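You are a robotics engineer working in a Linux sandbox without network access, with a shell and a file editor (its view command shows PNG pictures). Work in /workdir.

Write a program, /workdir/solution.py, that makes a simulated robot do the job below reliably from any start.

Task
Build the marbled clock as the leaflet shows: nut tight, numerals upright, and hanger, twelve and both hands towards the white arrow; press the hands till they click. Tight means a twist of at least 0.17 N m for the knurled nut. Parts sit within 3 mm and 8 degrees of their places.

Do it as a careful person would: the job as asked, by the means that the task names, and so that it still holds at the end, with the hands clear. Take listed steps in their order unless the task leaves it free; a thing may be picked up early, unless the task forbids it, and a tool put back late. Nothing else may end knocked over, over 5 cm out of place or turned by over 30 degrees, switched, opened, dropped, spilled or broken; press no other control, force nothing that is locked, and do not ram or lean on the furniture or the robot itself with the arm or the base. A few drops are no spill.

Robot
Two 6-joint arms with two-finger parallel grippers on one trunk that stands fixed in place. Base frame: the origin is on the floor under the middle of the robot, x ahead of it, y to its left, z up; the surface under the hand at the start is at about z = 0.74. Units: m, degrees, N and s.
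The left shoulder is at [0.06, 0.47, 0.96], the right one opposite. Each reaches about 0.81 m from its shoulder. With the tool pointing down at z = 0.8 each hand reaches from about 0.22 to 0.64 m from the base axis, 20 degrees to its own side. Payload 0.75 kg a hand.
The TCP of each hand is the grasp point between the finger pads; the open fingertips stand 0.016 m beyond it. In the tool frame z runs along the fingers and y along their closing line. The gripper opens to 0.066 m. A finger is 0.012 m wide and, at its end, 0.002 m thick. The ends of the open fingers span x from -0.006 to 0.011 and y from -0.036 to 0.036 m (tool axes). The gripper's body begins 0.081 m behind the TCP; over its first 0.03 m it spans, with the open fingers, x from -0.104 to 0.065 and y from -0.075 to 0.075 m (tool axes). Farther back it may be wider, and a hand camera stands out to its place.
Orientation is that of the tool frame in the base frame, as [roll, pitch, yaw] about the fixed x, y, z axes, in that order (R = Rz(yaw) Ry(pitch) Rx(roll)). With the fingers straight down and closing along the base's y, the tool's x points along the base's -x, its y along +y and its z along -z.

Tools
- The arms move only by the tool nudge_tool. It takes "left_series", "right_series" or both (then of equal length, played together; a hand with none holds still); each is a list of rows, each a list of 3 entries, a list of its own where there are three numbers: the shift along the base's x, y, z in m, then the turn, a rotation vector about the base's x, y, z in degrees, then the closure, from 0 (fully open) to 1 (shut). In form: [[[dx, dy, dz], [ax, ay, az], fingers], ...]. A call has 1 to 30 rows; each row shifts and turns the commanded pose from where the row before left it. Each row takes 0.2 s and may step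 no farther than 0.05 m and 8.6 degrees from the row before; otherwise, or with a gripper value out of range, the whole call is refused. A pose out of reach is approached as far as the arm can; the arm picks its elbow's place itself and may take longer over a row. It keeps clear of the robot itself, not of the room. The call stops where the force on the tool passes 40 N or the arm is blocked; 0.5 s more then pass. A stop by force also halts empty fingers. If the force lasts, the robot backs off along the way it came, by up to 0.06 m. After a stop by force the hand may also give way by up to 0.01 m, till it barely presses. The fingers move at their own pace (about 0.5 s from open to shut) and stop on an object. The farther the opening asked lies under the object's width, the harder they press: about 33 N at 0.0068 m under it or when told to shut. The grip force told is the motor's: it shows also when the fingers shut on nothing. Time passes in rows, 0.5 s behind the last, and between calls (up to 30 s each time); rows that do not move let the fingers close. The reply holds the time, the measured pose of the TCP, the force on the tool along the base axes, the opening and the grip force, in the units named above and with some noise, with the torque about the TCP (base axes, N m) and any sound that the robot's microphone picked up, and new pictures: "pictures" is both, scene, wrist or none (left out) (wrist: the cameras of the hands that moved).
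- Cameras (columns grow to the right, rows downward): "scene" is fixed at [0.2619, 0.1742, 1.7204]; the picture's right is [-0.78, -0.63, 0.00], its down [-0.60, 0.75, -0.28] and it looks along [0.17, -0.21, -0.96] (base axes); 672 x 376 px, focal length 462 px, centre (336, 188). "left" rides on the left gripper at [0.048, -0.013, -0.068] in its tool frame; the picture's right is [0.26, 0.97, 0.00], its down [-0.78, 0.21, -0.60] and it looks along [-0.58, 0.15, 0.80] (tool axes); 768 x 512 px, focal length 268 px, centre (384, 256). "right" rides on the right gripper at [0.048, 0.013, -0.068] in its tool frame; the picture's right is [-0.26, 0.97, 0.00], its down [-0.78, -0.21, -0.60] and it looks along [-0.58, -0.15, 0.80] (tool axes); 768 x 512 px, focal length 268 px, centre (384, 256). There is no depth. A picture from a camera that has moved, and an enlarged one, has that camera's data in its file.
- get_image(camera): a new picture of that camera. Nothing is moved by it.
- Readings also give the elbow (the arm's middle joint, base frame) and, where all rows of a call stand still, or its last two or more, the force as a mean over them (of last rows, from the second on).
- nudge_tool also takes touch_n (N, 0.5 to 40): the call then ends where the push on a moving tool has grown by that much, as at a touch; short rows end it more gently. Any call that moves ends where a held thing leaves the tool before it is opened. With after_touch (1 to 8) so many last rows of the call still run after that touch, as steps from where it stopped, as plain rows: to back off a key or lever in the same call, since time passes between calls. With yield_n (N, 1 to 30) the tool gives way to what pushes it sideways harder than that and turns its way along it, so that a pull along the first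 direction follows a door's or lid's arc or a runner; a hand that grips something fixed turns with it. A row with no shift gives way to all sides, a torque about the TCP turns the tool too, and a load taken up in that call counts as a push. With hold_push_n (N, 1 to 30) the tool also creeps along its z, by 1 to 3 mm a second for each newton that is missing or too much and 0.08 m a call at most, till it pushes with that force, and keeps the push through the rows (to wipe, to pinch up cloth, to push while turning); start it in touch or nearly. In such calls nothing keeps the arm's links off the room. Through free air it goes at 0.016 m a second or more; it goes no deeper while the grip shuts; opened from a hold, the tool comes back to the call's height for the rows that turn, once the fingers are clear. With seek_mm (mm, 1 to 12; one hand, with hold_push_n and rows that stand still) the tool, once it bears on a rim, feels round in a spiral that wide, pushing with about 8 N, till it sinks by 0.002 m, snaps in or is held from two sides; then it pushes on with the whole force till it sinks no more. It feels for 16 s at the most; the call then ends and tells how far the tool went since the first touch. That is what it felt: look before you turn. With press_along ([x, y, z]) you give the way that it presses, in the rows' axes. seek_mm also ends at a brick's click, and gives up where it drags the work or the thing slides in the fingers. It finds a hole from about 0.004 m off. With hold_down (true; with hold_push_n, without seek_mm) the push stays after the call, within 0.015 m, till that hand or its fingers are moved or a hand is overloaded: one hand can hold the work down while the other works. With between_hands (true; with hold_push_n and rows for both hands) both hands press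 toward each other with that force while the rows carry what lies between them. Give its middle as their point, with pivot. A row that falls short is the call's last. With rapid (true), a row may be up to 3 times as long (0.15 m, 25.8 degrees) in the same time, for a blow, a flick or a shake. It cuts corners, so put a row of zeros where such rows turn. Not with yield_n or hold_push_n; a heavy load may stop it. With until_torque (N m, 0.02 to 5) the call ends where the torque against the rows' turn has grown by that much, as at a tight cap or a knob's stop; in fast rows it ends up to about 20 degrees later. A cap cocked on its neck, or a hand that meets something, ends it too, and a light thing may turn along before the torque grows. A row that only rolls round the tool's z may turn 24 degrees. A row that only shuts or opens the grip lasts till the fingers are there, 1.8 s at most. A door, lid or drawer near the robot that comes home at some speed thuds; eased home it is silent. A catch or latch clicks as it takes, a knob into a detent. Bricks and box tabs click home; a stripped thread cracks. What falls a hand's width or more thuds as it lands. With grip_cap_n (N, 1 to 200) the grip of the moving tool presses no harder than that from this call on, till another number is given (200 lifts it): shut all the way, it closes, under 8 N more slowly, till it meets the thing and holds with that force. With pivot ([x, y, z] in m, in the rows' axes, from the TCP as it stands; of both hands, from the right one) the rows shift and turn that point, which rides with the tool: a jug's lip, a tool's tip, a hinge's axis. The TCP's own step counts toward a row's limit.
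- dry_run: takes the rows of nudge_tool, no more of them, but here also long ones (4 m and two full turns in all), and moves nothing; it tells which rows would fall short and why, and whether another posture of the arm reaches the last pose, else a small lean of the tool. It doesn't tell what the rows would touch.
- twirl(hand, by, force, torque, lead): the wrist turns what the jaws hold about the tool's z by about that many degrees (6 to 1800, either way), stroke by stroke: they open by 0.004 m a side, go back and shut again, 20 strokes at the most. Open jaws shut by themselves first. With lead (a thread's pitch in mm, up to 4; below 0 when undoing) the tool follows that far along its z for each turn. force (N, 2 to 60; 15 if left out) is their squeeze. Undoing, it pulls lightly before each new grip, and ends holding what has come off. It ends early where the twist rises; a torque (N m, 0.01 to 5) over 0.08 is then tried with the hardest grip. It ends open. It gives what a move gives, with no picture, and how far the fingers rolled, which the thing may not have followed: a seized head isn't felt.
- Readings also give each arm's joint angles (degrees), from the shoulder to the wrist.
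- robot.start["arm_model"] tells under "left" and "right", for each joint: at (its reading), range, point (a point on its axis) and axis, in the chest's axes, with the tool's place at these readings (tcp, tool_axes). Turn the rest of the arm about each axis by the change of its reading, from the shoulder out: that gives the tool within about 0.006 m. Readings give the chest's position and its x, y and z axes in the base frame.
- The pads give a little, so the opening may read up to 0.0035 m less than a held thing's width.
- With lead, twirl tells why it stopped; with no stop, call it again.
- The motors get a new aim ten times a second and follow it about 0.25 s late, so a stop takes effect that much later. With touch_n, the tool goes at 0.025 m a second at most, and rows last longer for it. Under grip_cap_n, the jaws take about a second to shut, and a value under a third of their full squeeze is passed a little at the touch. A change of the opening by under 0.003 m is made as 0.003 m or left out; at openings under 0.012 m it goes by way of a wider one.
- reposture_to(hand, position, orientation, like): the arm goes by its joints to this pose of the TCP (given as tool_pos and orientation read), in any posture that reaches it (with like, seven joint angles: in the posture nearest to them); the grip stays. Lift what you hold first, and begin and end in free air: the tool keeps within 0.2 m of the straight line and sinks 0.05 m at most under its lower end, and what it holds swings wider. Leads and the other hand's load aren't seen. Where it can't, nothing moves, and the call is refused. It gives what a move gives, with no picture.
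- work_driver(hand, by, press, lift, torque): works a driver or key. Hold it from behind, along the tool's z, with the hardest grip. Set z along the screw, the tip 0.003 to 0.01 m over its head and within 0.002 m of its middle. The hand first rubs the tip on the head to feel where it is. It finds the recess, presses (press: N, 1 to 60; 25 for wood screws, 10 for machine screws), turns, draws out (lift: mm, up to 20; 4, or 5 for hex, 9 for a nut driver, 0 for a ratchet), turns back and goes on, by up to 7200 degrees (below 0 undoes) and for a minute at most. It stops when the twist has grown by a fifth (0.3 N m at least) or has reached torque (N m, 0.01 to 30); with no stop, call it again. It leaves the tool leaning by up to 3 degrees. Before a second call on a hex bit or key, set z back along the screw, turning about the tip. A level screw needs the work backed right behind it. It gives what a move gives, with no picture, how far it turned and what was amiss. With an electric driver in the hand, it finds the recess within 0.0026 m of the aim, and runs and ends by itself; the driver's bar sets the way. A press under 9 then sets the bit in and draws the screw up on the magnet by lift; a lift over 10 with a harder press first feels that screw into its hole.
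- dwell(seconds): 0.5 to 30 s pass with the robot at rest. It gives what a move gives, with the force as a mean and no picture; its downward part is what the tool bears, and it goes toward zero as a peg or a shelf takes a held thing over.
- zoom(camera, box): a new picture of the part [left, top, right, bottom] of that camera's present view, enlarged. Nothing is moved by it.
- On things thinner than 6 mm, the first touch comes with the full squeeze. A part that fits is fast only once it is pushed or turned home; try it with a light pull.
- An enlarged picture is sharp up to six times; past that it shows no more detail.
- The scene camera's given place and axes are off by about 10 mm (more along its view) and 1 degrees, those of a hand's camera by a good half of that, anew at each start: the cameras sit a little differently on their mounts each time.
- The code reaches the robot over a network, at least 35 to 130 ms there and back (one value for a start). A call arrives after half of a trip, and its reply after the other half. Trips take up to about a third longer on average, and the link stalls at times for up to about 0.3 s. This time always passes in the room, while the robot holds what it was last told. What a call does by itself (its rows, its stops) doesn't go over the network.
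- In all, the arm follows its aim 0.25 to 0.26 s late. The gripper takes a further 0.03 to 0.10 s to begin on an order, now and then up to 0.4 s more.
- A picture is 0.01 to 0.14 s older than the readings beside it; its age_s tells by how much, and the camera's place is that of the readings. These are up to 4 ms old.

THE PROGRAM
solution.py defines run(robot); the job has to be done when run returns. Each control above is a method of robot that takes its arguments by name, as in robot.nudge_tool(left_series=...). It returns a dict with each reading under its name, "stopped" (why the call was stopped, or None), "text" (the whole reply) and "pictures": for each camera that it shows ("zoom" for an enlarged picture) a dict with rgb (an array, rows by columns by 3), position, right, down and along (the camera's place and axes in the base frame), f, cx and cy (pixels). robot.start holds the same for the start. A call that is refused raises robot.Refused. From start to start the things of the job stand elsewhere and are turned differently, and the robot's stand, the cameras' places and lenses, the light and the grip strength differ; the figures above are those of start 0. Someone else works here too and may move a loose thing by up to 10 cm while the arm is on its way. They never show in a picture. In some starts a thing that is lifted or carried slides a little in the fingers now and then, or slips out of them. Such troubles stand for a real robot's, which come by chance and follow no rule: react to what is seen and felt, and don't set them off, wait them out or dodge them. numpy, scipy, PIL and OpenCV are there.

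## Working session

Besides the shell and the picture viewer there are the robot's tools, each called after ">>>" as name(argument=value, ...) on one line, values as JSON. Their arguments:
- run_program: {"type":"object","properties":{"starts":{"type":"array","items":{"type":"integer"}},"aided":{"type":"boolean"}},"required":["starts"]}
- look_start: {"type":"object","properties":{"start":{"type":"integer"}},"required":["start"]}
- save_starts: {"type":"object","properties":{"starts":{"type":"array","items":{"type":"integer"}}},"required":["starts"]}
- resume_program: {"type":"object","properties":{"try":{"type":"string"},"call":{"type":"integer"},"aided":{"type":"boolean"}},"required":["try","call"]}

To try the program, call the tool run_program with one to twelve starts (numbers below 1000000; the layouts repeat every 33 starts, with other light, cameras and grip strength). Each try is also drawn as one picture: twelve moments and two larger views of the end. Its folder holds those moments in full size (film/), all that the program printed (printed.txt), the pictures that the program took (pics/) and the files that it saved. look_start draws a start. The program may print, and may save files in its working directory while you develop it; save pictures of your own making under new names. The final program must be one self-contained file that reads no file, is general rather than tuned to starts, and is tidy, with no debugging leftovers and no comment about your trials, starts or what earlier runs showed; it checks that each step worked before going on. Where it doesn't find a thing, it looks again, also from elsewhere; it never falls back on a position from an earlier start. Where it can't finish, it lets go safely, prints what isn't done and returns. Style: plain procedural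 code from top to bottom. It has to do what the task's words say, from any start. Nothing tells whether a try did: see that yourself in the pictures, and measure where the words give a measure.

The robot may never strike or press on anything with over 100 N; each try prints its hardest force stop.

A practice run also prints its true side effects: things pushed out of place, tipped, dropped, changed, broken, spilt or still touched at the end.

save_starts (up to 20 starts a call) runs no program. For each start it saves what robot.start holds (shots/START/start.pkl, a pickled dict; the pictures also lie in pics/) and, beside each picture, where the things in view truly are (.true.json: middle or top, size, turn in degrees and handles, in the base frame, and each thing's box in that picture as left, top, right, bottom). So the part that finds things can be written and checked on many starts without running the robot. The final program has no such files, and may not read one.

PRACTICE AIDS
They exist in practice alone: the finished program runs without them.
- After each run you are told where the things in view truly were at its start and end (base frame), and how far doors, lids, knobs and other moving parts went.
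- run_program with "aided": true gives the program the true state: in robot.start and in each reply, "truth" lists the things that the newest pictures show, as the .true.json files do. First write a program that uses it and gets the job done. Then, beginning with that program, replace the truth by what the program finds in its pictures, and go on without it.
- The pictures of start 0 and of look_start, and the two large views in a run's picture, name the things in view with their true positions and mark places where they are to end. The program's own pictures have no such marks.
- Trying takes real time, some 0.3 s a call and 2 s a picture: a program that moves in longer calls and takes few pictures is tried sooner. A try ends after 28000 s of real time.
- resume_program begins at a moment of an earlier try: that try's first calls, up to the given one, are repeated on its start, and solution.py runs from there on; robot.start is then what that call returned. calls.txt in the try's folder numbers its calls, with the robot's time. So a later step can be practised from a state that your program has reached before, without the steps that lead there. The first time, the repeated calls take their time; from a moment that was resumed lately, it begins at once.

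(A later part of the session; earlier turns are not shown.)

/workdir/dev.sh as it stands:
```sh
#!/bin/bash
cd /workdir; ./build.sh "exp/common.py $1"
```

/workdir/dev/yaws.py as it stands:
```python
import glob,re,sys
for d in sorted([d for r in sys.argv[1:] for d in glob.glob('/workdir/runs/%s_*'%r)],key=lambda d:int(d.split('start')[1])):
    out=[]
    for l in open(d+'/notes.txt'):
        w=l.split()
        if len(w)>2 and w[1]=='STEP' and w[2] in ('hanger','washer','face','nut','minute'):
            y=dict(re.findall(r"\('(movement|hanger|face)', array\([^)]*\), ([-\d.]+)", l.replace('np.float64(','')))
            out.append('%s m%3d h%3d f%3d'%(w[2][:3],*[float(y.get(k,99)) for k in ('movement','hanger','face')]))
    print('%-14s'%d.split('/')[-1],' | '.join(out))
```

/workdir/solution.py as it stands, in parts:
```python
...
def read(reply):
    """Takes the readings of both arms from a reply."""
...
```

```bash
cd /workdir && cat src/p9b_job.py
```

```text
# ---------------------------------------------------------------- the nut

TIGHT = 0.25      # N m
NUT_TURNS = 4.5   # the nut needs more than these to come down its thread


def swing_for_nut():
    """The arm, and its grasps from the start to the end of the widest easy stroke about the shaft."""
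    headings, leans = np.arange(0, -540, -15.0), np.array([-35, -25, -15, 0, 15, 25, 35])
    rise = 5 * np.sin(np.radians(leans))
    G = pinch(vector(rise, 0, abs(rise) - 1.7), 0, leans)
    poses = shift(*WORLD['face'][:2, 3], NUT_SEATED) @ turn(2, headings)
    possible = np.isfinite(pair_costs('nut', poses, G, room_for('nut')))
    choices = []
    for hand, clear in zip(SIDE, possible):
        cost = np.where(clear, effort(hand, poses[:, None] @ G), np.inf)
        cost[1:] += np.where(abs(np.diff(joints_for(hand, poses[:, None] @ G), axis=0)).max(-1) < 45, 0, np.inf)
        choices += [(cost[k:k + steps + 1, j].max() + 24 / steps + abs(leans[j]) / 30, hand, headings[k], steps, j)
                    for k in range(24) for steps in (3, 4, 6, 8, 10) for j in range(len(leans))]
    cost, hand, heading, steps, j = min(choices)
    note('swing', cost, hand, heading, steps, leans[j])  #DEV
    return hand, turn(2, heading) @ G[j], 15 * steps


def about_shaft(G, angle):
    """The tool's pose for a grasp of the nut, turned clockwise by an angle."""
    return shift(*WORLD['face'][:2, 3], NUT_SEATED) @ turn(2, -angle) @ G


def swing(hand, G, start, end, free):
    """Turns the tool about the shaft. Gives the twist that resists at the end."""
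    path = joints_for(hand, about_shaft(G, np.linspace(start, end, int(abs(end - start) / 8) + 2)[1:]))
    reply = send(hand, commands_along(hand, path), free)
    axis = ARM[hand]['read'][:3, 2]
    return np.dot(reply[hand + '_torque'], axis) / axis[2]


def straighten_face(hand, G):
    """Looks whether the face has wandered, and turns it back under the open fingertips; the hanger follows it."""
    for _ in range(3):
        glide(hand, about_shaft(raised(G, 32), 0))
        follow_face(look(hand))
        error = bearing(WORLD['face'][:3, 0]) - CREEP
        if abs(error) < 2:
            return
        start = max(0, -error)
        settle(hand, about_shaft(raised(G, 3), start), 1.2)
        glide(hand, about_shaft(raised(G, -8), start), 2, False)
        swing(hand, raised(G, -8), start, start + error, False)
        glide(hand, raised(aim(hand), 12), 3, False)


def tighten_nut(hand, G, sweep, idle):
    """Screws the nut down stroke by stroke till its twist has risen twice by TIGHT over that of the idle strokes.

    A light push keeps the movement in its cradle. Gives whether the nut is tight, and how far it was turned.
    """
    arm = ARM[hand]
    use(hand)
    arm['asked'] = widths('nut')[1]
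    travel(hand, about_shaft(raised(G, 30), 0))
    DEV['tag'] = 'screw'  #DEV
    G = raised(G, follow_face(look(hand)))
    turned, risen, above = 0, 0, min(WORLD['nut'][2, 3] - NUT_SEATED, 5.5)
    while risen < 2 and turned < 8 * 360:
        if not risen and (above - turned / 360 < 1.5 or turned % 600 < sweep):
            straighten_face(hand, G)
        grasp = raised(G, max(0.7, above - turned / 400))
        settle(hand, about_shaft(grasp, 0))
        set_opening(hand, 0, False, grip_cap_n=200)
        if not 19 < arm['opening'] < 27:
            break
        angles, twists, rises = [0], [], [0]
        while angles[-1] < sweep and rises[-1] < TIGHT and arm['opening'] > 19:
            angles.append(min(angles[-1] + (5 if rises[-1] > 0.08 or risen else 15), sweep))
            twists.append(swing(hand, raised(grasp, -3), angles[-2], angles[-1], False))
            friction = [np.interp(angles[-1], *stroke) for stroke in idle[-5:]] or [0.2]
            rises.append(twists[-1] - np.median(friction))
        note('stroke', turned, 'twists', np.array(twists), 'rise', rises[-1], 'tips', fingertips(tool(hand)), 'opening', arm['opening'])  #DEV
        slipped_off = arm['opening'] <= 19 and max(rises) > 0.8 * TIGHT
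        risen = risen + 1 if rises[-1] >= TIGHT or np.median(rises) > 0.8 * TIGHT or slipped_off else 0
        if np.median(rises) < 0.1 and not risen and arm['opening'] > 19:
            idle.append((angles[1:], twists))
        turned += angles[-1]
        relax(hand)
        set_opening(hand, widths('nut')[1], False)
        swing(hand, raised(grasp, 2), angles[-1], 0, True)
    set_opening(hand, widths('nut')[1], False)
    glide(hand, raised(aim(hand), 30))
    board_may_have_slid(2.0)
    return risen == 2, turned


# ---------------------------------------------------------------- the job

STEPS = {'hanger': 'hanger on the shaft', 'washer': 'washer on the shaft', 'face': 'face on the shaft',
         'nut': 'nut on and tight', **{name: f'numeral {name} in its socket' for name in PEGS},
         'hour': 'hour hand pressed on', 'minute': 'minute hand pressed on'}
PART_NAMES = ('face', 'hanger', 'washer', 'twelve', 'six', 'three', 'nine', 'nut', 'minute', 'hour')


def seated(name):
    """Whether a part was last seen on its seat; a hand must have clicked."""
    seat, T, kind = seats(name)[0], WORLD[name], PARTS[name]['kind']
    aside, above = norm(T[:2, 3] - seat[:2, 3]), T[2, 3] - seat[2, 3]
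    error = untwist(inverse(seat) @ T)[3:]
    if kind == 'ring':
        return aside < 2.5 and above < (8 if name == 'washer' else 3) and abs(slope(T[:3, 2]) - 90) > 83
    if kind == 'peg':
        return aside < 4 and abs(above) < 2.5 and norm(error) < 7
    if kind == 'pointer':
        return name in STATE['clicked'] and aside < 2.5 and norm(error) < 7
    if kind == 'plate':   # the parts over it will press it flat
        return aside < 2.5 and above < 8 and norm(error[:2]) < 12 and abs(error[2]) < 3
    return aside < 2.5 and abs(above) < 3 and norm(error[:2]) < 5 and abs(error[2]) < 3


def on_shaft(name):
    """Whether a part was last seen threaded on the shaft and about level, or has clicked on to it."""
    T = WORLD[name]
    tilt = slope(T[:3, 2])
    level = tilt < 20 or tilt > 160 and PARTS[name]['kind'] == 'ring'
    return name in STATE['clicked'] or name not in PEGS and level and norm(T[:2, 3] - seats(name)[0][:2, 3]) < 8


def check_seat(name):
    """Looks at a part's seat from two sides and enters the part if it is found there."""
    DEV['tag'] = 'check_' + name  #DEV
    if name == 'face':
        return inspect_face(np.array([0, 0, FACE_TOP]))
    seat = WORLD[name] = seats(name)[0]
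    hand, poses = viewpoints(seat[:3, 3], 855, (-45, 45))
    use(hand)
    ARM[hand]['asked'] = WIDEST
    views, offsets = [], []
    for T in poses:
        travel(hand, T)
        view = look(hand)
        offsets.append(follow_face(view) if STATE['face_on'] else 0.0)
        views.append(zoom_on(hand, apply(seat, 1.3 * np.vstack(PARTS[name]['bodies']))))
    del WORLD[name]
    seat = seats(name)[0]
    yaws = (0, -7, 7) if PARTS[name]['kind'] in ('plate', 'pointer') else (0,)
    heights, play = ((0,), 0.3) if name == 'hanger' else ((0, 3, 6, -3, -6), 2)
    spread = [1.5, 1.5, play, play, play, 6]
    T, share = max((fit_part(name, views, raised(seat, z) @ turn(2, yaw), spread, (2.5,) + FINE)
                    for z in heights for yaw in yaws), key=lambda fit: fit[1])
    T, match = read_numeral(name, views, T) if name in PEGS else (T, 1.0)
    note('check', name, untwist(inverse(seat) @ T), 'share', share, 'match', match, 'offsets', np.array(offsets))  #DEV
    if share > (0.3 if name == 'hanger' else 0.5) and match > 0.8:
        WORLD[name] = raised(T, -np.mean(offsets))


def bring(name, done=seated, aside=False):
    """Moves a part, finding it anew each time, until it lies as wanted. Gives whether it does."""
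    STATE['handling'], place = name, None
    for attempt in range(13):
        if name not in WORLD and not find([name], place):
            return False
        if done(name) or attempt == 12:
            return done(name)
        place = reseat(name, attempt / 3) if on_shaft(name) and not aside else move(name, aside, attempt / 3)
        if norm((place - seats(name)[0][:3, 3])[:2]) < 8:
            check_seat(name)
        if name not in WORLD:
            inspect(name, place)


def out_of_the_way(name):
    """Whether a loose part can still be taken once the face is on."""
    return norm(WORLD[name][:2, 3]) > 112 and norm(np.vstack(bodies_at(name, WORLD[name]))[:, :2]).min() > 88


def fit_face_on():
    """Clears the loose parts from where the face will be and puts it on."""
    loose = PART_NAMES[3:]
    forget_moved(loose)
    if not all(bring(name, out_of_the_way, aside=True) for name in loose) or not bring('face'):
        return False
    WORLD['face'] = shift(*WORLD['face'][:2, 3], FACE_TOP) @ turn(2, bearing(WORLD['face'][:3, 0]))
    STATE['face_on'] = True
    return True


def screw_nut_down():
    """Tightens the nut and checks, by the turns that it took or else by its height, that it is down on the face."""
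    stroke, idle, turned = swing_for_nut(), [], 0
    for _ in range(3):
        tight, angle = tighten_nut(*stroke, idle)
        turned += angle
        if tight and turned > NUT_TURNS * 360:
            WORLD['nut'] = shift(*WORLD['face'][:2, 3], NUT_SEATED)
            return True
        check_seat('nut')
        if tight and 'nut' in WORLD and WORLD['nut'][2, 3] < NUT_SEATED + 3:
            return True
        if not bring('nut'):
            break
    return False


def pegs_still_in():
    """Looks whether all numerals are still in their sockets, and puts back any that is not."""
    forget_moved(PEGS)
    return all(bring(name) for name in PEGS)


def fit(name):
    """Does the leaflet's step for a part. Gives whether it has worked."""
    if name == 'face':
        return fit_face_on()
    if name == 'hour' and not pegs_still_in():
        return False
    return bring(name) and (name != 'nut' or screw_nut_down())


def withdraw():
    """Puts back whatever is still held and takes both arms away from the clock."""
    for hand, arm in ARM.items():
        if arm['holds']:
            if norm(arm['origin'][:2, 3]) > 10:
                put_back(hand)
            let_go(hand)
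    for hand in SIDE:
        park(hand)


def build(to_do):
    """Goes through the leaflet's steps in their order, and strikes each off the list once it has worked."""
    find(PART_NAMES)
    checkpoint('found')  #DEV
    while to_do and fit(to_do[0]):
        done_step(to_do[0], True)  #DEV
        to_do.pop(0)
    if to_do: done_step(to_do[0], False)  #DEV
    if not to_do and not pegs_still_in():
        to_do += [name for name in PEGS if name not in WORLD or not seated(name)]


def run(robot):
    robot = Counted(robot)  #DEV
    to_do = list(STEPS)
    try:
        if wake_up(robot) and calibrate_arm('left') and calibrate_arm('right'):
            build(to_do)
        else:
            print('The green board was not found.')
    except robot.Refused as refusal:
        print('The robot refused a move:', refusal)
    withdraw()
    finish()  #DEV
    if to_do:
        print('Not done:', ', '.join(STEPS[name] for name in to_do) + '.')
    elif abs(bearing(WORLD['face'][:3, 0])) > 8:
        print('Not done: the parts are on, but the twelve does not point the way of the arrow.')
    else:
        print('The clock is built.')
```

```bash
cd /workdir && rm -rf src_ctx9 && cp -r src src_ctx9 && cat build.sh && ./dev.sh && python3 -c "import ast;ast.parse(open('solution.py').read())" && wc -l solution.py
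```

```text
#!/bin/bash
# usage: build.sh [experiment.py]   -> solution.py (development build)
cd /workdir
cat src/p[0-9]*.py src/dev_hooks.py $1 > solution.py
python3 -c "import ast;ast.parse(open('/workdir/solution.py').read())"
2391 solution.py
```

>>> run_program(starts=[131,105,107,108,109,110,111,112,113,114,115,116], aided=true)

```text
start 131: the program ran to its end; ended at 1445 s after 1094 calls; force stops 0; side effects: none; picture: runs/046_start131/film.png
truly, at the start (base frame, m): clock hanger middle [0.605, -0.135, 0.761], turned -90.0 degrees; rubber washer middle [0.605, -0.2, 0.761], turned 90.0 degrees; marbled clock face middle [0.5, 0.205, 0.786], turned -65.0 degrees; numeral twelve peg middle [0.447, -0.082, 0.76], turned 137.0 degrees; numeral three peg middle [0.391, 0.03, 0.76], turned 97.0 degrees; numeral six peg middle [0.599, -0.278, 0.76], turned -37.0 degrees; numeral nine peg middle [0.384, 0.14, 0.76], turned 76.0 degrees; knurled nut middle [0.383, -0.016, 0.756], turned 35.0 degrees; hour hand middle [0.435, -0.26, 0.756], turned 55.0 degrees; minute hand middle [0.601, -0.07, 0.757], turned -102.0 degrees; thin pin middle [0.386, 0.385, 0.774], turned 90.0 degrees; thick pin middle [0.424, 0.385, 0.774], turned 90.0 degrees; clock movement middle [0.5, 0.0, 0.78], turned -90.0 degrees; thick pin middle [0.465, 0.386, 0.774], turned 90.0 degrees; green lesson board middle [0.5, 0.0, 0.761], turned -90.0 degrees; thick pin middle [0.385, 0.424, 0.774], turned 90.0 degrees
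truly, at the end (base frame, m): marbled clock face middle [0.501, 0.001, 0.778], turned -92.0 degrees; numeral twelve peg middle [0.563, -0.001, 0.783], turned -92.0 degrees; numeral three peg middle [0.499, -0.061, 0.783], turned -92.0 degrees; numeral six peg middle [0.439, 0.003, 0.783], turned -92.0 degrees; numeral nine peg middle [0.502, 0.062, 0.783], turned -92.0 degrees; knurled nut middle [0.501, 0.0, 0.786], turned 41.0 degrees; hour hand middle [0.513, 0.0, 0.797], turned -91.0 degrees; minute hand middle [0.522, 0.0, 0.808], turned -92.0 degrees; thick pin middle [0.385, 0.424, 0.774], turned 90.0 degrees; thin pin middle [0.466, 0.425, 0.774], turned 90.0 degrees; thin pin middle [0.386, 0.385, 0.774], turned 90.0 degrees; guide peg middle [0.424, 0.425, 0.765], turned 90.0 degrees; thick pin middle [0.424, 0.385, 0.774], turned 90.0 degrees; thin pin middle [0.505, 0.426, 0.774], turned 90.0 degrees; thick pin middle [0.465, 0.386, 0.774], turned 90.0 degrees; folded paint shirt middle [0.48, -0.435, 0.771], turned -89.0 degrees
The clock is built.

start 105: the program ran to its end; ended at 1540 s after 1211 calls; force stops 0; side effects: none; picture: runs/046_start105/film.png
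truly, at the start (base frame, m): clock hanger middle [0.555, -0.085, 0.761], turned -90.0 degrees; rubber washer middle [0.555, -0.15, 0.761], turned 90.0 degrees; marbled clock face middle [0.45, 0.255, 0.786], turned -65.0 degrees; numeral twelve peg middle [0.368, 0.064, 0.76], turned -75.0 degrees; numeral three peg middle [0.312, 0.169, 0.76], turned -139.0 degrees; numeral six peg middle [0.577, 0.041, 0.76], turned 154.0 degrees; numeral nine peg middle [0.335, -0.043, 0.76], turned -83.0 degrees; knurled nut middle [0.387, -0.133, 0.756], turned 135.0 degrees; hour hand middle [0.617, 0.119, 0.747], turned -91.0 degrees; minute hand middle [0.421, -0.052, 0.757], turned 99.0 degrees; clock movement middle [0.45, 0.05, 0.78], turned -90.0 degrees; green lesson board middle [0.45, 0.05, 0.761], turned -90.0 degrees; thin pin middle [0.336, 0.435, 0.774], turned 90.0 degrees; thick pin middle [0.374, 0.436, 0.774], turned 90.0 degrees; thick pin middle [0.415, 0.436, 0.774], turned 90.0 degrees; thick pin middle [0.335, 0.474, 0.774], turned 90.0 degrees
truly, at the end (base frame, m): marbled clock face middle [0.451, 0.049, 0.778], turned -90.0 degrees; numeral twelve peg middle [0.512, 0.049, 0.783], turned -90.0 degrees; numeral three peg middle [0.451, -0.013, 0.783], turned -90.0 degrees; numeral six peg middle [0.389, 0.049, 0.783], turned -90.0 degrees; numeral nine peg middle [0.451, 0.111, 0.783], turned -90.0 degrees; knurled nut middle [0.45, 0.049, 0.786], turned -138.0 degrees; hour hand middle [0.462, 0.049, 0.797], turned -90.0 degrees; minute hand middle [0.471, 0.049, 0.808], turned -90.0 degrees; thin pin middle [0.416, 0.475, 0.774], turned 90.0 degrees; thin pin middle [0.455, 0.476, 0.774], turned 90.0 degrees; thick pin middle [0.335, 0.474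, 0.774], turned 90.0 degrees; thin pin middle [0.336, 0.435, 0.774], turned 90.0 degrees; thick pin middle [0.374, 0.436, 0.774], turned 90.0 degrees; thick pin middle [0.415, 0.436, 0.774], turned 90.0 degrees; pin block middle [0.395, 0.455, 0.753], turned -90.0 degrees; folded paint shirt middle [0.43, -0.385, 0.771], turned -89.0 degrees
The clock is built.

start 107: the program ran to its end; ended at 1336 s after 1016 calls; force stops 0; side effects: none; picture: runs/046_start107/film.png
truly, at the start (base frame, m): clock hanger middle [0.505, 0.015, 0.761], turned -90.0 degrees; rubber washer middle [0.505, -0.05, 0.761], turned 90.0 degrees; marbled clock face middle [0.4, 0.355, 0.786], turned -65.0 degrees; numeral twelve peg middle [0.268, 0.144, 0.76], turned 139.0 degrees; numeral three peg middle [0.32, 0.124, 0.76], turned 9.0 degrees; numeral six peg middle [0.492, 0.145, 0.76], turned 146.0 degrees; numeral nine peg middle [0.396, 0.227, 0.76], turned -107.0 degrees; knurled nut middle [0.308, -0.06, 0.756], turned 17.0 degrees; hour hand middle [0.29, 0.295, 0.756], turned -23.0 degrees; minute hand middle [0.56, -0.001, 0.757], turned 179.0 degrees; thin pin middle [0.286, 0.535, 0.774], turned 90.0 degrees; thick pin middle [0.324, 0.536, 0.774], turned 90.0 degrees; thick pin middle [0.365, 0.536, 0.774], turned 90.0 degrees; thick pin middle [0.284, 0.574, 0.774], turned 90.0 degrees; thin pin middle [0.366, 0.575, 0.774], turned 90.0 degrees; guide peg middle [0.324, 0.575, 0.765], turned 90.0 degrees
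truly, at the end (base frame, m): marbled clock face middle [0.4, 0.15, 0.778], turned -90.0 degrees; numeral twelve peg middle [0.462, 0.15, 0.783], turned -90.0 degrees; numeral three peg middle [0.401, 0.088, 0.783], turned -90.0 degrees; numeral six peg middle [0.338, 0.15, 0.783], turned -90.0 degrees; numeral nine peg middle [0.4, 0.212, 0.783], turned -90.0 degrees; knurled nut middle [0.4, 0.15, 0.786], turned 86.0 degrees; hour hand middle [0.412, 0.15, 0.797], turned -90.0 degrees; minute hand middle [0.421, 0.15, 0.808], turned -89.0 degrees; thick pin middle [0.365, 0.536, 0.774], turned 90.0 degrees; thick pin middle [0.324, 0.536, 0.774], turned 90.0 degrees; thin pin middle [0.286, 0.535, 0.774], turned 90.0 degrees; thick pin middle [0.284, 0.574, 0.774], turned 90.0 degrees; guide peg middle [0.324, 0.575, 0.765], turned 90.0 degrees; pin block middle [0.345, 0.555, 0.753], turned -90.0 degrees; clamp knob middle [0.485, 0.555, 0.749], turned 90.0 degrees; folded paint shirt middle [0.38, -0.285, 0.771], turned -89.0 degrees
The clock is built.

start 108: the program ran to its end; ended at 558 s after 365 calls; force stops 0; side effects: none; picture: runs/046_start108/film.png
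truly, at the start (base frame, m): clock hanger middle [0.555, -0.085, 0.761], turned -90.0 degrees; rubber washer middle [0.555, -0.15, 0.761], turned 90.0 degrees; marbled clock face middle [0.45, 0.255, 0.786], turned -65.0 degrees; numeral twelve peg middle [0.536, 0.159, 0.76], turned 124.0 degrees; numeral three peg middle [0.649, 0.07, 0.748], turned 177.0 degrees; numeral six peg middle [0.397, -0.086, 0.76], turned 81.0 degrees; numeral nine peg middle [0.3, -0.189, 0.76], turned -57.0 degrees; knurled nut middle [0.616, -0.032, 0.752], turned -33.0 degrees; hour hand middle [0.31, -0.003, 0.756], turned 92.0 degrees; minute hand middle [0.543, 0.017, 0.757], turned -133.0 degrees; clock movement middle [0.45, 0.05, 0.78], turned -90.0 degrees; green lesson board middle [0.45, 0.05, 0.761], turned -90.0 degrees; thin pin middle [0.336, 0.435, 0.774], turned 90.0 degrees; thick pin middle [0.374, 0.436, 0.774], turned 90.0 degrees; thick pin middle [0.415, 0.436, 0.774], turned 90.0 degrees; thick pin middle [0.335, 0.474, 0.774], turned 90.0 degrees
truly, at the end (base frame, m): marbled clock face middle [0.45, 0.049, 0.778], turned -90.0 degrees; numeral twelve peg middle [0.536, 0.159, 0.76], turned 124.0 degrees; numeral three peg middle [0.649, 0.07, 0.748], turned 177.0 degrees; numeral six peg middle [0.397, -0.086, 0.76], turned 81.0 degrees; numeral nine peg middle [0.3, -0.189, 0.76], turned -57.0 degrees; knurled nut middle [0.642, -0.015, 0.744], turned -8.0 degrees; hour hand middle [0.31, -0.003, 0.756], turned 92.0 degrees; minute hand middle [0.344, 0.111, 0.757], turned -45.0 degrees; thin pin middle [0.455, 0.476, 0.774], turned 90.0 degrees; thick pin middle [0.335, 0.474, 0.774], turned 90.0 degrees; thin pin middle [0.336, 0.435, 0.774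], turned 90.0 degrees; thick pin middle [0.374, 0.436, 0.774], turned 90.0 degrees; thick pin middle [0.415, 0.436, 0.774], turned 90.0 degrees; pin block middle [0.395, 0.455, 0.753], turned -90.0 degrees; folded paint shirt middle [0.43, -0.385, 0.771], turned -89.0 degrees; folded paint shirt middle [0.44, -0.38, 0.75], turned -91.0 degrees
Not done: nut on and tight, numeral twelve in its socket, numeral three in its socket, numeral six in its socket, numeral nine in its socket, hour hand pressed on, minute hand pressed on.

start 109: the program ran to its end; ended at 1368 s after 1067 calls; force stops 0; side effects: none; picture: runs/046_start109/film.png
truly, at the start (base frame, m): clock hanger middle [0.505, -0.135, 0.761], turned -90.0 degrees; rubber washer middle [0.505, -0.2, 0.761], turned 90.0 degrees; marbled clock face middle [0.4, 0.205, 0.786], turned -65.0 degrees; numeral twelve peg middle [0.327, -0.274, 0.76], turned 44.0 degrees; numeral three peg middle [0.457, 0.006, 0.76], turned -19.0 degrees; numeral six peg middle [0.557, -0.283, 0.76], turned -56.0 degrees; numeral nine peg middle [0.287, -0.085, 0.76], turned 29.0 degrees; knurled nut middle [0.494, -0.054, 0.756], turned -100.0 degrees; hour hand middle [0.545, -0.038, 0.756], turned 179.0 degrees; minute hand middle [0.366, -0.091, 0.757], turned -106.0 degrees; clock movement middle [0.4, 0.0, 0.78], turned -90.0 degrees; green lesson board middle [0.4, 0.0, 0.761], turned -90.0 degrees; thin pin middle [0.286, 0.385, 0.774], turned 90.0 degrees; thick pin middle [0.324, 0.385, 0.774], turned 90.0 degrees; thick pin middle [0.365, 0.386, 0.774], turned 90.0 degrees; folded paint shirt middle [0.38, -0.435, 0.771], turned -89.0 degrees
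truly, at the end (base frame, m): marbled clock face middle [0.401, -0.001, 0.778], turned -89.0 degrees; numeral twelve peg middle [0.462, 0.0, 0.783], turned -89.0 degrees; numeral three peg middle [0.401, -0.062, 0.783], turned -89.0 degrees; numeral six peg middle [0.339, -0.002, 0.783], turned -90.0 degrees; numeral nine peg middle [0.4, 0.061, 0.783], turned -89.0 degrees; knurled nut middle [0.401, 0.0, 0.786], turned 155.0 degrees; hour hand middle [0.413, 0.0, 0.797], turned -89.0 degrees; minute hand middle [0.422, 0.0, 0.808], turned -89.0 degrees; thin pin middle [0.405, 0.426, 0.774], turned 90.0 degrees; thin pin middle [0.366, 0.425, 0.774], turned 90.0 degrees; thick pin middle [0.365, 0.386, 0.774], turned 90.0 degrees; folded paint shirt middle [0.38, -0.435, 0.771], turned -89.0 degrees; thick pin middle [0.324, 0.385, 0.774], turned 90.0 degrees; thin pin middle [0.286, 0.385, 0.774], turned 90.0 degrees; folded paint shirt middle [0.39, -0.431, 0.75], turned -91.0 degrees; pin block middle [0.345, 0.405, 0.753], turned -90.0 degrees
The clock is built.

start 110: the program ran to its end; ended at 1294 s after 964 calls; force stops 0; side effects: none; picture: runs/046_start110/film.png
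truly, at the start (base frame, m): clock hanger middle [0.505, -0.135, 0.761], turned -90.0 degrees; rubber washer middle [0.505, -0.2, 0.761], turned 90.0 degrees; marbled clock face middle [0.4, 0.205, 0.786], turned -65.0 degrees; numeral twelve peg middle [0.274, -0.021, 0.76], turned -101.0 degrees; numeral three peg middle [0.46, -0.278, 0.762], turned 87.0 degrees; numeral six peg middle [0.276, -0.172, 0.76], turned -176.0 degrees; numeral nine peg middle [0.419, -0.081, 0.76], turned 34.0 degrees; knurled nut middle [0.515, 0.013, 0.756], turned 160.0 degrees; hour hand middle [0.321, -0.284, 0.756], turned 109.0 degrees; minute hand middle [0.325, -0.086, 0.757], turned 45.0 degrees; clock movement middle [0.4, 0.0, 0.78], turned -90.0 degrees; folded paint shirt middle [0.38, -0.435, 0.771], turned -89.0 degrees; green lesson board middle [0.4, 0.0, 0.761], turned -90.0 degrees; folded paint shirt middle [0.39, -0.431, 0.75], turned -91.0 degrees; thin pin middle [0.286, 0.385, 0.774], turned 90.0 degrees; thick pin middle [0.324, 0.385, 0.774], turned 90.0 degrees
truly, at the end (base frame, m): marbled clock face middle [0.4, -0.001, 0.778], turned -89.0 degrees; numeral twelve peg middle [0.462, 0.0, 0.783], turned -89.0 degrees; numeral three peg middle [0.402, -0.063, 0.783], turned -89.0 degrees; numeral six peg middle [0.339, -0.003, 0.783], turned -89.0 degrees; numeral nine peg middle [0.399, 0.061, 0.783], turned -89.0 degrees; knurled nut middle [0.4, -0.001, 0.786], turned 142.0 degrees; hour hand middle [0.412, -0.001, 0.797], turned -89.0 degrees; minute hand middle [0.421, -0.001, 0.808], turned -89.0 degrees; thin pin middle [0.405, 0.426, 0.774], turned 90.0 degrees; thick pin middle [0.365, 0.386, 0.774], turned 90.0 degrees; folded paint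 shirt middle [0.38, -0.435, 0.771], turned -89.0 degrees; thick pin middle [0.285, 0.424, 0.774], turned 90.0 degrees; thick pin middle [0.324, 0.385, 0.774], turned 90.0 degrees; thin pin middle [0.286, 0.385, 0.774], turned 90.0 degrees; folded paint shirt middle [0.39, -0.431, 0.75], turned -91.0 degrees; pin block middle [0.345, 0.405, 0.753], turned -90.0 degrees
The clock is built.

start 111: the program ran to its end; ended at 1331 s after 1076 calls; force stops 0; side effects: none; picture: runs/046_start111/film.png
truly, at the start (base frame, m): clock hanger middle [0.555, -0.135, 0.761], turned -90.0 degrees; rubber washer middle [0.555, -0.2, 0.761], turned 90.0 degrees; marbled clock face middle [0.45, 0.205, 0.786], turned -65.0 degrees; numeral twelve peg middle [0.607, -0.205, 0.76], turned -166.0 degrees; numeral three peg middle [0.431, -0.236, 0.76], turned -59.0 degrees; numeral six peg middle [0.351, -0.062, 0.76], turned -76.0 degrees; numeral nine peg middle [0.315, 0.062, 0.76], turned -50.0 degrees; knurled nut middle [0.507, -0.282, 0.756], turned 81.0 degrees; hour hand middle [0.338, 0.136, 0.756], turned 113.0 degrees; minute hand middle [0.36, -0.219, 0.757], turned 102.0 degrees; clock movement middle [0.45, 0.0, 0.78], turned -90.0 degrees; thin pin middle [0.336, 0.385, 0.774], turned 90.0 degrees; green lesson board middle [0.45, 0.0, 0.761], turned -90.0 degrees; thick pin middle [0.374, 0.385, 0.774], turned 90.0 degrees; thick pin middle [0.415, 0.386, 0.774], turned 90.0 degrees; thick pin middle [0.335, 0.424, 0.774], turned 90.0 degrees
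truly, at the end (base frame, m): marbled clock face middle [0.451, 0.001, 0.778], turned -92.0 degrees; numeral twelve peg middle [0.512, -0.002, 0.783], turned -92.0 degrees; numeral three peg middle [0.448, -0.061, 0.783], turned -92.0 degrees; numeral six peg middle [0.389, 0.003, 0.783], turned -92.0 degrees; numeral nine peg middle [0.454, 0.062, 0.783], turned -92.0 degrees; knurled nut middle [0.451, 0.0, 0.786], turned 121.0 degrees; hour hand middle [0.463, 0.0, 0.797], turned -91.0 degrees; minute hand middle [0.472, 0.0, 0.808], turned -92.0 degrees; thick pin middle [0.335, 0.424, 0.774], turned 90.0 degrees; guide peg middle [0.374, 0.425, 0.765], turned 90.0 degrees; thin pin middle [0.336, 0.385, 0.774], turned 90.0 degrees; thick pin middle [0.374, 0.385, 0.774], turned 90.0 degrees; thick pin middle [0.415, 0.386, 0.774], turned 90.0 degrees; folded paint shirt middle [0.43, -0.435, 0.771], turned -89.0 degrees; pin block middle [0.395, 0.405, 0.753], turned -90.0 degrees; folded paint shirt middle [0.44, -0.431, 0.75], turned -91.0 degrees
The clock is built.

start 112: the program ran to its end; ended at 877 s after 589 calls; force stops 0; side effects: none; picture: runs/046_start112/film.png
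truly, at the start (base frame, m): clock hanger middle [0.505, -0.085, 0.761], turned -90.0 degrees; rubber washer middle [0.505, -0.15, 0.761], turned 90.0 degrees; marbled clock face middle [0.4, 0.255, 0.786], turned -65.0 degrees; numeral twelve peg middle [0.608, -0.221, 0.748], turned -150.0 degrees; numeral three peg middle [0.294, 0.077, 0.76], turned -19.0 degrees; numeral six peg middle [0.517, 0.021, 0.76], turned -52.0 degrees; numeral nine peg middle [0.424, 0.126, 0.76], turned 89.0 degrees; knurled nut middle [0.504, 0.084, 0.756], turned -84.0 degrees; hour hand middle [0.327, 0.011, 0.756], turned -174.0 degrees; minute hand middle [0.337, -0.106, 0.757], turned -167.0 degrees; clock movement middle [0.4, 0.05, 0.78], turned -90.0 degrees; green lesson board middle [0.4, 0.05, 0.761], turned -90.0 degrees; thin pin middle [0.286, 0.435, 0.774], turned 90.0 degrees; thick pin middle [0.324, 0.435, 0.774], turned 90.0 degrees; thick pin middle [0.365, 0.436, 0.774], turned 90.0 degrees; thin pin middle [0.366, 0.475, 0.774], turned 90.0 degrees
truly, at the end (base frame, m): marbled clock face middle [0.4, 0.049, 0.778], turned -89.0 degrees; numeral twelve peg middle [0.608, -0.221, 0.748], turned -150.0 degrees; numeral three peg middle [0.279, 0.096, 0.76], turned -44.0 degrees; numeral nine peg middle [0.281, 0.155, 0.76], turned -90.0 degrees; knurled nut middle [0.325, -0.003, 0.756], turned -101.0 degrees; hour hand middle [0.511, 0.206, 0.756], turned 135.0 degrees; minute hand middle [0.337, -0.106, 0.757], turned -167.0 degrees; thin pin middle [0.366, 0.475, 0.774], turned 90.0 degrees; thin pin middle [0.405, 0.476, 0.774], turned 90.0 degrees; thick pin middle [0.365, 0.436, 0.774], turned 90.0 degrees; thick pin middle [0.324, 0.435, 0.774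], turned 90.0 degrees; thick pin middle [0.285, 0.474, 0.774], turned 90.0 degrees; guide peg middle [0.324, 0.475, 0.765], turned 90.0 degrees; thin pin middle [0.286, 0.435, 0.774], turned 90.0 degrees; folded paint shirt middle [0.38, -0.385, 0.771], turned -89.0 degrees; pin block middle [0.345, 0.455, 0.753], turned -90.0 degrees
Not done: nut on and tight, numeral twelve in its socket, numeral three in its socket, numeral six in its socket, numeral nine in its socket, hour hand pressed on, minute hand pressed on.

start 113: the program ran to its end; ended at 1234 s after 910 calls; force stops 0; side effects: none; picture: runs/046_start113/film.png
truly, at the start (base frame, m): clock hanger middle [0.555, -0.085, 0.761], turned -90.0 degrees; rubber washer middle [0.555, -0.15, 0.761], turned 90.0 degrees; marbled clock face middle [0.45, 0.255, 0.786], turned -65.0 degrees; numeral twelve peg middle [0.444, -0.006, 0.76], turned -127.0 degrees; numeral three peg middle [0.422, -0.103, 0.76], turned -174.0 degrees; numeral six peg middle [0.302, -0.006, 0.76], turned -37.0 degrees; numeral nine peg middle [0.504, -0.19, 0.76], turned 176.0 degrees; knurled nut middle [0.626, -0.1, 0.744], turned -109.0 degrees; hour hand middle [0.394, -0.178, 0.756], turned -130.0 degrees; minute hand middle [0.317, 0.08, 0.757], turned 90.0 degrees; folded paint shirt middle [0.43, -0.385, 0.771], turned -89.0 degrees; folded paint shirt middle [0.44, -0.381, 0.75], turned -91.0 degrees; clock movement middle [0.45, 0.05, 0.78], turned -90.0 degrees; green lesson board middle [0.45, 0.05, 0.761], turned -90.0 degrees; thin pin middle [0.336, 0.435, 0.774], turned 90.0 degrees; thick pin middle [0.374, 0.435, 0.774], turned 90.0 degrees
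truly, at the end (base frame, m): marbled clock face middle [0.451, 0.049, 0.778], turned -89.0 degrees; numeral twelve peg middle [0.513, 0.05, 0.783], turned -89.0 degrees; numeral three peg middle [0.452, -0.013, 0.783], turned -89.0 degrees; numeral six peg middle [0.389, 0.049, 0.783], turned -89.0 degrees; numeral nine peg middle [0.45, 0.111, 0.783], turned -89.0 degrees; knurled nut middle [0.451, 0.05, 0.786], turned -45.0 degrees; hour hand middle [0.463, 0.05, 0.797], turned -89.0 degrees; minute hand middle [0.472, 0.05, 0.808], turned -89.0 degrees; thin pin middle [0.416, 0.475, 0.774], turned 90.0 degrees; thin pin middle [0.455, 0.476, 0.774], turned 90.0 degrees; thick pin middle [0.335, 0.474, 0.774], turned 90.0 degrees; thin pin middle [0.336, 0.435, 0.774], turned 90.0 degrees; thick pin middle [0.374, 0.435, 0.774], turned 90.0 degrees; thick pin middle [0.415, 0.436, 0.774], turned 90.0 degrees; pin block middle [0.395, 0.455, 0.753], turned -90.0 degrees; folded paint shirt middle [0.43, -0.385, 0.771], turned -89.0 degrees
The clock is built.

start 114: the program ran to its end; ended at 1351 s after 976 calls; force stops 0; side effects: none; picture: runs/046_start114/film.png
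truly, at the start (base frame, m): clock hanger middle [0.505, -0.135, 0.761], turned -90.0 degrees; rubber washer middle [0.505, -0.2, 0.761], turned 90.0 degrees; marbled clock face middle [0.4, 0.205, 0.786], turned -65.0 degrees; numeral twelve peg middle [0.478, -0.049, 0.76], turned 10.0 degrees; numeral three peg middle [0.427, 0.077, 0.76], turned -142.0 degrees; numeral six peg middle [0.452, -0.215, 0.76], turned -6.0 degrees; numeral nine peg middle [0.523, 0.019, 0.76], turned 29.0 degrees; knurled nut middle [0.323, -0.012, 0.756], turned -169.0 degrees; hour hand middle [0.538, 0.109, 0.756], turned -75.0 degrees; minute hand middle [0.386, -0.246, 0.757], turned 180.0 degrees; thick pin middle [0.365, 0.386, 0.774], turned 90.0 degrees; thick pin middle [0.324, 0.385, 0.774], turned 90.0 degrees; clock movement middle [0.4, 0.0, 0.78], turned -90.0 degrees; thin pin middle [0.286, 0.385, 0.774], turned 90.0 degrees; green lesson board middle [0.4, 0.0, 0.761], turned -90.0 degrees; thin pin middle [0.366, 0.425, 0.774], turned 90.0 degrees
truly, at the end (base frame, m): marbled clock face middle [0.4, -0.001, 0.778], turned -89.0 degrees; numeral twelve peg middle [0.461, 0.001, 0.783], turned -89.0 degrees; numeral three peg middle [0.401, -0.063, 0.783], turned -89.0 degrees; numeral six peg middle [0.338, -0.003, 0.783], turned -90.0 degrees; numeral nine peg middle [0.398, 0.061, 0.783], turned -89.0 degrees; knurled nut middle [0.4, -0.001, 0.786], turned 95.0 degrees; hour hand middle [0.412, 0.0, 0.797], turned -88.0 degrees; minute hand middle [0.42, 0.0, 0.808], turned -87.0 degrees; thin pin middle [0.405, 0.426, 0.774], turned 90.0 degrees; folded paint shirt middle [0.38, -0.435, 0.771], turned -89.0 degrees; thick pin middle [0.365, 0.386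, 0.774], turned 90.0 degrees; guide peg middle [0.324, 0.425, 0.765], turned 90.0 degrees; thick pin middle [0.285, 0.424, 0.774], turned 90.0 degrees; thick pin middle [0.324, 0.385, 0.774], turned 90.0 degrees; thin pin middle [0.286, 0.385, 0.774], turned 90.0 degrees; folded paint shirt middle [0.39, -0.431, 0.75], turned -91.0 degrees
The clock is built.

start 115: the program ran to its end; ended at 1824 s after 1325 calls; force stops 0; side effects: none; picture: runs/046_start115/film.png
truly, at the start (base frame, m): clock hanger middle [0.505, -0.035, 0.761], turned -90.0 degrees; rubber washer middle [0.505, -0.1, 0.761], turned 90.0 degrees; marbled clock face middle [0.4, 0.305, 0.786], turned -65.0 degrees; numeral twelve peg middle [0.301, 0.082, 0.76], turned -5.0 degrees; numeral three peg middle [0.285, -0.125, 0.76], turned -47.0 degrees; numeral six peg middle [0.277, 0.014, 0.76], turned 133.0 degrees; numeral nine peg middle [0.569, -0.086, 0.748], turned -114.0 degrees; knurled nut middle [0.345, 0.012, 0.756], turned 161.0 degrees; hour hand middle [0.48, 0.197, 0.756], turned -38.0 degrees; minute hand middle [0.525, 0.103, 0.757], turned -126.0 degrees; clock movement middle [0.4, 0.1, 0.78], turned -90.0 degrees; green lesson board middle [0.4, 0.1, 0.761], turned -90.0 degrees; thick pin middle [0.365, 0.486, 0.774], turned 90.0 degrees; thick pin middle [0.324, 0.486, 0.774], turned 90.0 degrees; thin pin middle [0.286, 0.485, 0.774], turned 90.0 degrees; thin pin middle [0.366, 0.525, 0.774], turned 90.0 degrees
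truly, at the end (base frame, m): marbled clock face middle [0.4, 0.1, 0.778], turned -89.0 degrees; numeral twelve peg middle [0.461, 0.101, 0.783], turned -89.0 degrees; numeral three peg middle [0.401, 0.038, 0.783], turned -89.0 degrees; numeral six peg middle [0.338, 0.099, 0.783], turned -89.0 degrees; numeral nine peg middle [0.399, 0.162, 0.783], turned -89.0 degrees; knurled nut middle [0.4, 0.1, 0.786], turned 56.0 degrees; hour hand middle [0.412, 0.101, 0.797], turned -89.0 degrees; minute hand middle [0.421, 0.101, 0.808], turned -88.0 degrees; thin pin middle [0.405, 0.526, 0.774], turned 90.0 degrees; thick pin middle [0.365, 0.486, 0.774], turned 90.0 degrees; thick pin middle [0.324, 0.486, 0.774], turned 90.0 degrees; thin pin middle [0.286, 0.485, 0.774], turned 90.0 degrees; pin block middle [0.345, 0.505, 0.753], turned -90.0 degrees; clamp knob middle [0.485, 0.505, 0.749], turned 90.0 degrees; folded paint shirt middle [0.38, -0.335, 0.771], turned -89.0 degrees; folded paint shirt middle [0.39, -0.33, 0.75], turned -91.0 degrees
The clock is built.

start 116: the program ran to its end; ended at 1247 s after 934 calls; force stops 0; side effects: none; picture: runs/046_start116/film.png
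truly, at the start (base frame, m): clock hanger middle [0.555, -0.085, 0.761], turned -90.0 degrees; rubber washer middle [0.555, -0.15, 0.761], turned 90.0 degrees; marbled clock face middle [0.45, 0.255, 0.786], turned -65.0 degrees; numeral twelve peg middle [0.355, -0.137, 0.76], turned 152.0 degrees; numeral three peg middle [0.385, 0.091, 0.76], turned -157.0 degrees; numeral six peg middle [0.624, -0.057, 0.748], turned -149.0 degrees; numeral nine peg middle [0.432, -0.192, 0.76], turned 132.0 degrees; knurled nut middle [0.606, -0.004, 0.756], turned 85.0 degrees; hour hand middle [0.385, 0.161, 0.756], turned 35.0 degrees; minute hand middle [0.364, 0.016, 0.757], turned 143.0 degrees; clock movement middle [0.45, 0.05, 0.78], turned -90.0 degrees; green lesson board middle [0.45, 0.05, 0.761], turned -90.0 degrees; thin pin middle [0.336, 0.435, 0.774], turned 90.0 degrees; thick pin middle [0.374, 0.435, 0.774], turned 90.0 degrees; thick pin middle [0.415, 0.436, 0.774], turned 90.0 degrees; thin pin middle [0.416, 0.475, 0.774], turned 90.0 degrees
truly, at the end (base frame, m): marbled clock face middle [0.45, 0.05, 0.778], turned -90.0 degrees; numeral twelve peg middle [0.512, 0.05, 0.783], turned -90.0 degrees; numeral three peg middle [0.45, -0.011, 0.783], turned -90.0 degrees; numeral six peg middle [0.388, 0.05, 0.783], turned -90.0 degrees; numeral nine peg middle [0.45, 0.112, 0.783], turned -90.0 degrees; knurled nut middle [0.45, 0.05, 0.786], turned 125.0 degrees; hour hand middle [0.462, 0.05, 0.797], turned -90.0 degrees; minute hand middle [0.471, 0.05, 0.808], turned -89.0 degrees; thin pin middle [0.416, 0.475, 0.774], turned 90.0 degrees; thin pin middle [0.455, 0.476, 0.774], turned 90.0 degrees; thick pin middle [0.335, 0.474, 0.774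], turned 90.0 degrees; thin pin middle [0.336, 0.435, 0.774], turned 90.0 degrees; thick pin middle [0.374, 0.435, 0.774], turned 90.0 degrees; thick pin middle [0.415, 0.436, 0.774], turned 90.0 degrees; guide peg middle [0.374, 0.475, 0.765], turned 90.0 degrees; pin block middle [0.395, 0.455, 0.753], turned -90.0 degrees
The clock is built.
```

```bash
cd /workdir && python3 dev/brief.py 046; python3 dev/yaws.py 046; grep -h "FAST" runs/046_*/printed.txt | sort | uniq -c | head -20
```

```text
105 Po1:han Po0:was PPPo1:fac Po0RPo:nut Po2:twe Po0Po1Po1:thr PPo1:six Po3Po0Po0:nin PPDPo1*:hou Po7*:min  -1/0
107 Po0:han Po6:was PPPP^Po0:fac Po0:nut Po2:twe Po1:thr Po1:six Po0:nin Po11*:hou Po0*:min  3/0
108 Po1:han Po1:was PPo0:fac P!:nutFAIL  0/0
109 Po0:han Po1:was PPPPo0:fac Po0:nut Po3:twe Po1:thr Po1:six Po4:nin Po8*:hou Po1*:min  4/1
110 Po1:han Po0:was ?PPo1:fac Po1:nut Po0:twe PPPo1:thr Po1:six Po0:nin Po1*:hou Po12*:min  1/1
111 Po0:han Po1:was Po0:fac Po1:nut Po1:twe Po0:thr Po1:six Po1:nin Po0*:hou Po15*:min  -1/-2
112 Po0:han Po3:was PPPPPo0:fac ?DDDDDDDDDDD:nutFAIL  1/1
113 Po0:han Po1:was PPo1:fac ?Po1:nut Po1:twe Po0:thr Po1:six Po0:nin Po1*:hou Po0*:min  -1/1
114 Po0:han Po2:was PPPPo1:fac Po3:nut Po0:twe Po0:thr Po1:six Po0:nin Po2*:hou Po6*:min  -2/1
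115 PPo0:han Po1:was PPPPo0:fac Po0:nut Po0:twe Po1:thr Po4:six PPPo1:nin Po29o29o29Po1*:hou Po0*:min  1/1
116 Po1:han Po1:was PPPo0:fac Po1:nut Po2:twe PPo0:thr Po0:six Po1:nin Po1*:hou Po0*:min  2/0
131 Po0:han Po6:was PPPo1:fac Po1:nut Po0:twe PPo1:thr Po1:six Po0:nin Po5*:hou Po9*:min  0/-2
046_start105   han m  0 h  0 f 25 | was m  0 h  0 f 25 | fac m  0 h  0 f  2 | nut m  0 h -1 f  1 | min m  0 h -1 f  0
046_start107   han m  0 h  3 f 25 | was m  0 h  3 f 25 | fac m  0 h  3 f  2 | nut m  0 h  3 f  1 | min m  0 h  3 f  0
046_start108   han m  0 h  0 f 25 | was m  0 h  0 f 25 | fac m  0 h  0 f  1 | nut m  0 h  0 f  0
046_start109   han m  0 h  3 f 25 | was m  0 h  3 f 25 | fac m  0 h  3 f -1 | nut m  0 h  4 f  1 | min m  0 h  4 f  1
046_start110   han m  0 h  2 f 25 | was m  0 h  2 f 25 | fac m  0 h  1 f  1 | nut m  0 h  2 f  2 | min m  0 h  1 f  1
046_start111   han m  0 h  1 f 25 | was m  0 h  1 f 25 | fac m  0 h  1 f  1 | nut m -1 h -1 f -3 | min m  0 h -1 f -2
046_start112   han m  0 h  2 f 25 | was m  0 h  2 f 25 | fac m  0 h  1 f  1 | nut m  0 h  1 f  1
046_start113   han m  0 h  1 f 25 | was m  0 h  1 f 25 | fac m  0 h  2 f  2 | nut m  0 h  0 f  1 | min m  0 h -1 f  1
046_start114   han m  0 h  2 f 25 | was m  0 h  2 f 25 | fac m  0 h  1 f  1 | nut m -1 h -2 f  2 | min m  0 h -2 f  1
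046_start115   han m  0 h  2 f 25 | was m  0 h  2 f 25 | fac m  0 h  1 f  1 | nut m  0 h  1 f  2 | min m  0 h  1 f  1
046_start116   han m  0 h  2 f 25 | was m  0 h  2 f 25 | fac m  0 h  2 f  0 | nut m  0 h  2 f  0 | min m  0 h  2 f  0
046_start131   han m  0 h  2 f 25 | was m  0 h  3 f 25 | fac m  0 h  2 f  1 | nut m -1 h -1 f -3 | min m  0 h  0 f -2
```

```bash
cd /workdir && grep -n "done_step\|STEP\|step" runs/046_start108/printed.txt | head; tail -60 runs/046_start108/printed.txt | cut -c1-260
```

```text
Not done: nut on and tight, numeral twelve in its socket, numeral three in its socket, numeral six in its socket, numeral nine in its socket, hour hand pressed on, minute hand pressed on.
```

```bash
cd /workdir && cat dev/brief.py src/dev_hooks.py exp/common.py; ls runs/046_start108 | head -30
```

```text
import glob,re,sys
for d in sorted(glob.glob('/workdir/runs/%s_*'%sys.argv[1]),key=lambda d:int(d.split('start')[1])):
    out=[];yaw='';n=0
    for l in open(d+'/notes.txt'):
        w=l.split()
        if len(w)<2: continue
        if w[1]=='picked': out.append('P' + ('!' if float(w[w.index('opening')+1])<4.5 else ''))
        if w[1]=='drag': out.append('D')
        if w[1]=='reseat': out.append('R')
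        if w[1]=='HEARD': out.append('*' if w[-1]=='True' else '*z')
        if w[1]=='again' and float(w[-1])+0.5*float(w[-2])<=0.6: out.append('?')
        if w[1]=='REPLY' and 'left the tool' in l: out.append('^')
        elif w[1]=='REPLY' and 'None' not in l[:30]: out.append('#')
        elif w[1]=='REPLY' and 'thud' in l: out.append('T')
        if w[1]=='pic' and w[-1].startswith('over_'): out.append('o')
        if w[1]=='lower':
            if out[-1].isdigit(): out[-1]=str(max(int(out[-1]),int(w[2])))
            else: out.append(w[2])
        if w[1]=='STEP':
            out.append(':'+w[2][:3]+(' ' if w[3]=='True' else 'FAIL '))
            y=re.findall(r"\('(hanger|face)', array\([^)]*\), ([-\d.]+)", l.replace('np.float64(',''))
            yaw='/'.join('%d'%float(v) for n,v in y[:2])
    print(d.split('start')[1], ''.join(out), yaw)


# ---- development hooks (not in the final program)
np.set_printoptions(precision=2, suppress=True, linewidth=200)
DEV = {'n': 0, 'trace': [], 'tag': '', 'truth': {}, 'calls': 0}


def note(*a):
    with open('notes.txt', 'a') as f:
        print('%6.1f' % STATE.get('time', 0), *[round(float(x), 2) if isinstance(x, (float, np.floating)) else x for x in a], file=f)


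def trace(kind, hand, reply, *more):
    arm = ARM[hand]
    DEV['trace'].append((kind, hand, reply['time'], arm['q'].copy(), arm['command'].copy(), arm['slack'].copy(), arm['force'], reply.get(hand + '_torque'), arm['opening'], more))
    extra = [l for l in reply['text'].split('\n') if not l.startswith(('time', 'left', 'right', 'chest', 'stops so far'))]
    if reply['stopped'] or extra:
        note('REPLY', hand, reply['stopped'], extra)


def snapshot():
    return {'STATE': {k: v for k, v in STATE.items() if k != 'robot'}, 'ARM': ARM, 'WORLD': WORLD, 'truth': DEV['truth']}


def keep(view, reply):
    DEV['n'] += 1
    view['n'], view['tag'] = DEV['n'], DEV['tag']
    for t in reply.get('truth') or []:
        DEV['truth'][t['name']] = t
    ok, jpg = cv2.imencode('.png', view['rgb'][..., ::-1].astype(np.uint8))
    d = {k: v for k, v in view.items() if k not in ('rgb', 'hidden')}
    pickle.dump({'view': d, 'png': jpg, **snapshot()}, open('v%03d.pkl' % DEV['n'], 'wb'))
    note('pic', DEV['n'], view['hand'], DEV['tag'])


def finish():
    pickle.dump({'trace': DEV['trace'], **snapshot()}, open('end.pkl', 'wb'))


class Counted:
    def __init__(self, robot):
        self.robot, self.start, self.Refused = robot, robot.start, robot.Refused

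    def __getattr__(self, name):
        def call(**k):
            DEV['calls'] += 1
            return getattr(self.robot, name)(**k)
        return call


def checkpoint(name):
    pickle.dump({'calls': DEV['calls'], 'n': DEV['n'], **snapshot()}, open('cp_%s.pkl' % name, 'wb'))
    note('CHECKPOINT', name, 'call', DEV['calls'])


def restore(robot, path):
    d = pickle.load(open(path, 'rb'))
    STATE.update(d['STATE'], robot=Counted(robot)); ARM.update(d['ARM']); WORLD.update(d['WORLD'])
    DEV.update(calls=d['calls'], truth=d['truth'])


def watch(phase):
    hand = [h for h in SIDE if not ARM[h]['parked']][0]
    reply = STATE['robot'].get_image(camera=hand)
    t = {t['name']: t for t in reply.get('truth') or []}
    DEV.setdefault('watched', []).append((phase, DEV.get('variant', 0), STATE['time'], t, tool(hand), ARM[hand]['opening']))
    pickle.dump(DEV['watched'], open('watched.pkl', 'wb'))


NAMES = {'hanger': 'clock hanger', 'washer': 'rubber washer', 'face': 'marbled clock face', 'nut': 'knurled nut', 'hour': 'hour hand', 'minute': 'minute hand',
         'twelve': 'numeral twelve peg', 'three': 'numeral three peg', 'six': 'numeral six peg', 'nine': 'numeral nine peg', 'movement': 'clock movement'}
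BACK = {'hanger': 14, 'hour': 12, 'minute': 21}


def start_number():
    import os
    return int(os.getcwd().split('start')[-1].split('_')[0])


def truth(name):
    """reference point (hole/hub, mid height), yaw, tilt in the board frame"""
    ns = {}
    exec(open('/workdir/dev/layouts.py').read(), ns)
    c = ns['layout'](start_number())[1]
    t = DEV['truth'][NAMES[name]]
    yaw = wrap(t['yaw'] + 90)
    p = np.array(t['centre']) * 1000 - [*c, 0] - BACK.get(name, 0) * turn(2, yaw)[:3, 0]
    return p, yaw, t['tilt']


def centre(name):
    ns = {}
    exec(open('/workdir/dev/layouts.py').read(), ns)
    return np.array(DEV['truth'][NAMES[name]]['centre']) * 1000 - [*ns['layout'](start_number())[1], 0]




def get_ready(name):
    while True:
        if name not in WORLD:
            find([name])
        hand, G, true, S, onward = plan(name, False, 0.3)
        if pick(hand, name, G):
            break
    measure_held(hand)
    seat, direct = best_target(hand, name, places(name))
    entry = ENTRY[name]
    ahead = (seat @ inverse(ARM[hand]['grip']))[:2, 0]
    carry(hand, shift(*ahead * -27 * (name in PEGS), entry + 10) @ seat)
    view = look(hand)
    offset = follow_face(view) if STATE['face_on'] else 0.0
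    measure_held(hand)
    seat, cost = best_target(hand, name, places(name), abs(places(name) - seat)[:, :3, :3].max((1, 2)) * 10)
    return hand, raised(seat, offset), entry


def done_step(name, ok):
    note('STEP', name, ok, *[(n, *truth(n)) for n in ('movement', 'hanger', 'face', name) if NAMES.get(n) in DEV['truth']])
    if ok:
        checkpoint(name)
calls.txt
cp_face.pkl
cp_found.pkl
cp_hanger.pkl
cp_washer.pkl
end.pkl
film
film.png
notes.txt
pics
printed.txt
solution.py
v001.pkl
v002.pkl
v003.pkl
v004.pkl
v005.pkl
v006.pkl
v007.pkl
v008.pkl
v009.pkl
v010.pkl
v011.pkl
v012.pkl
v013.pkl
v014.pkl
v015.pkl
v016.pkl
v017.pkl
v018.pkl
```

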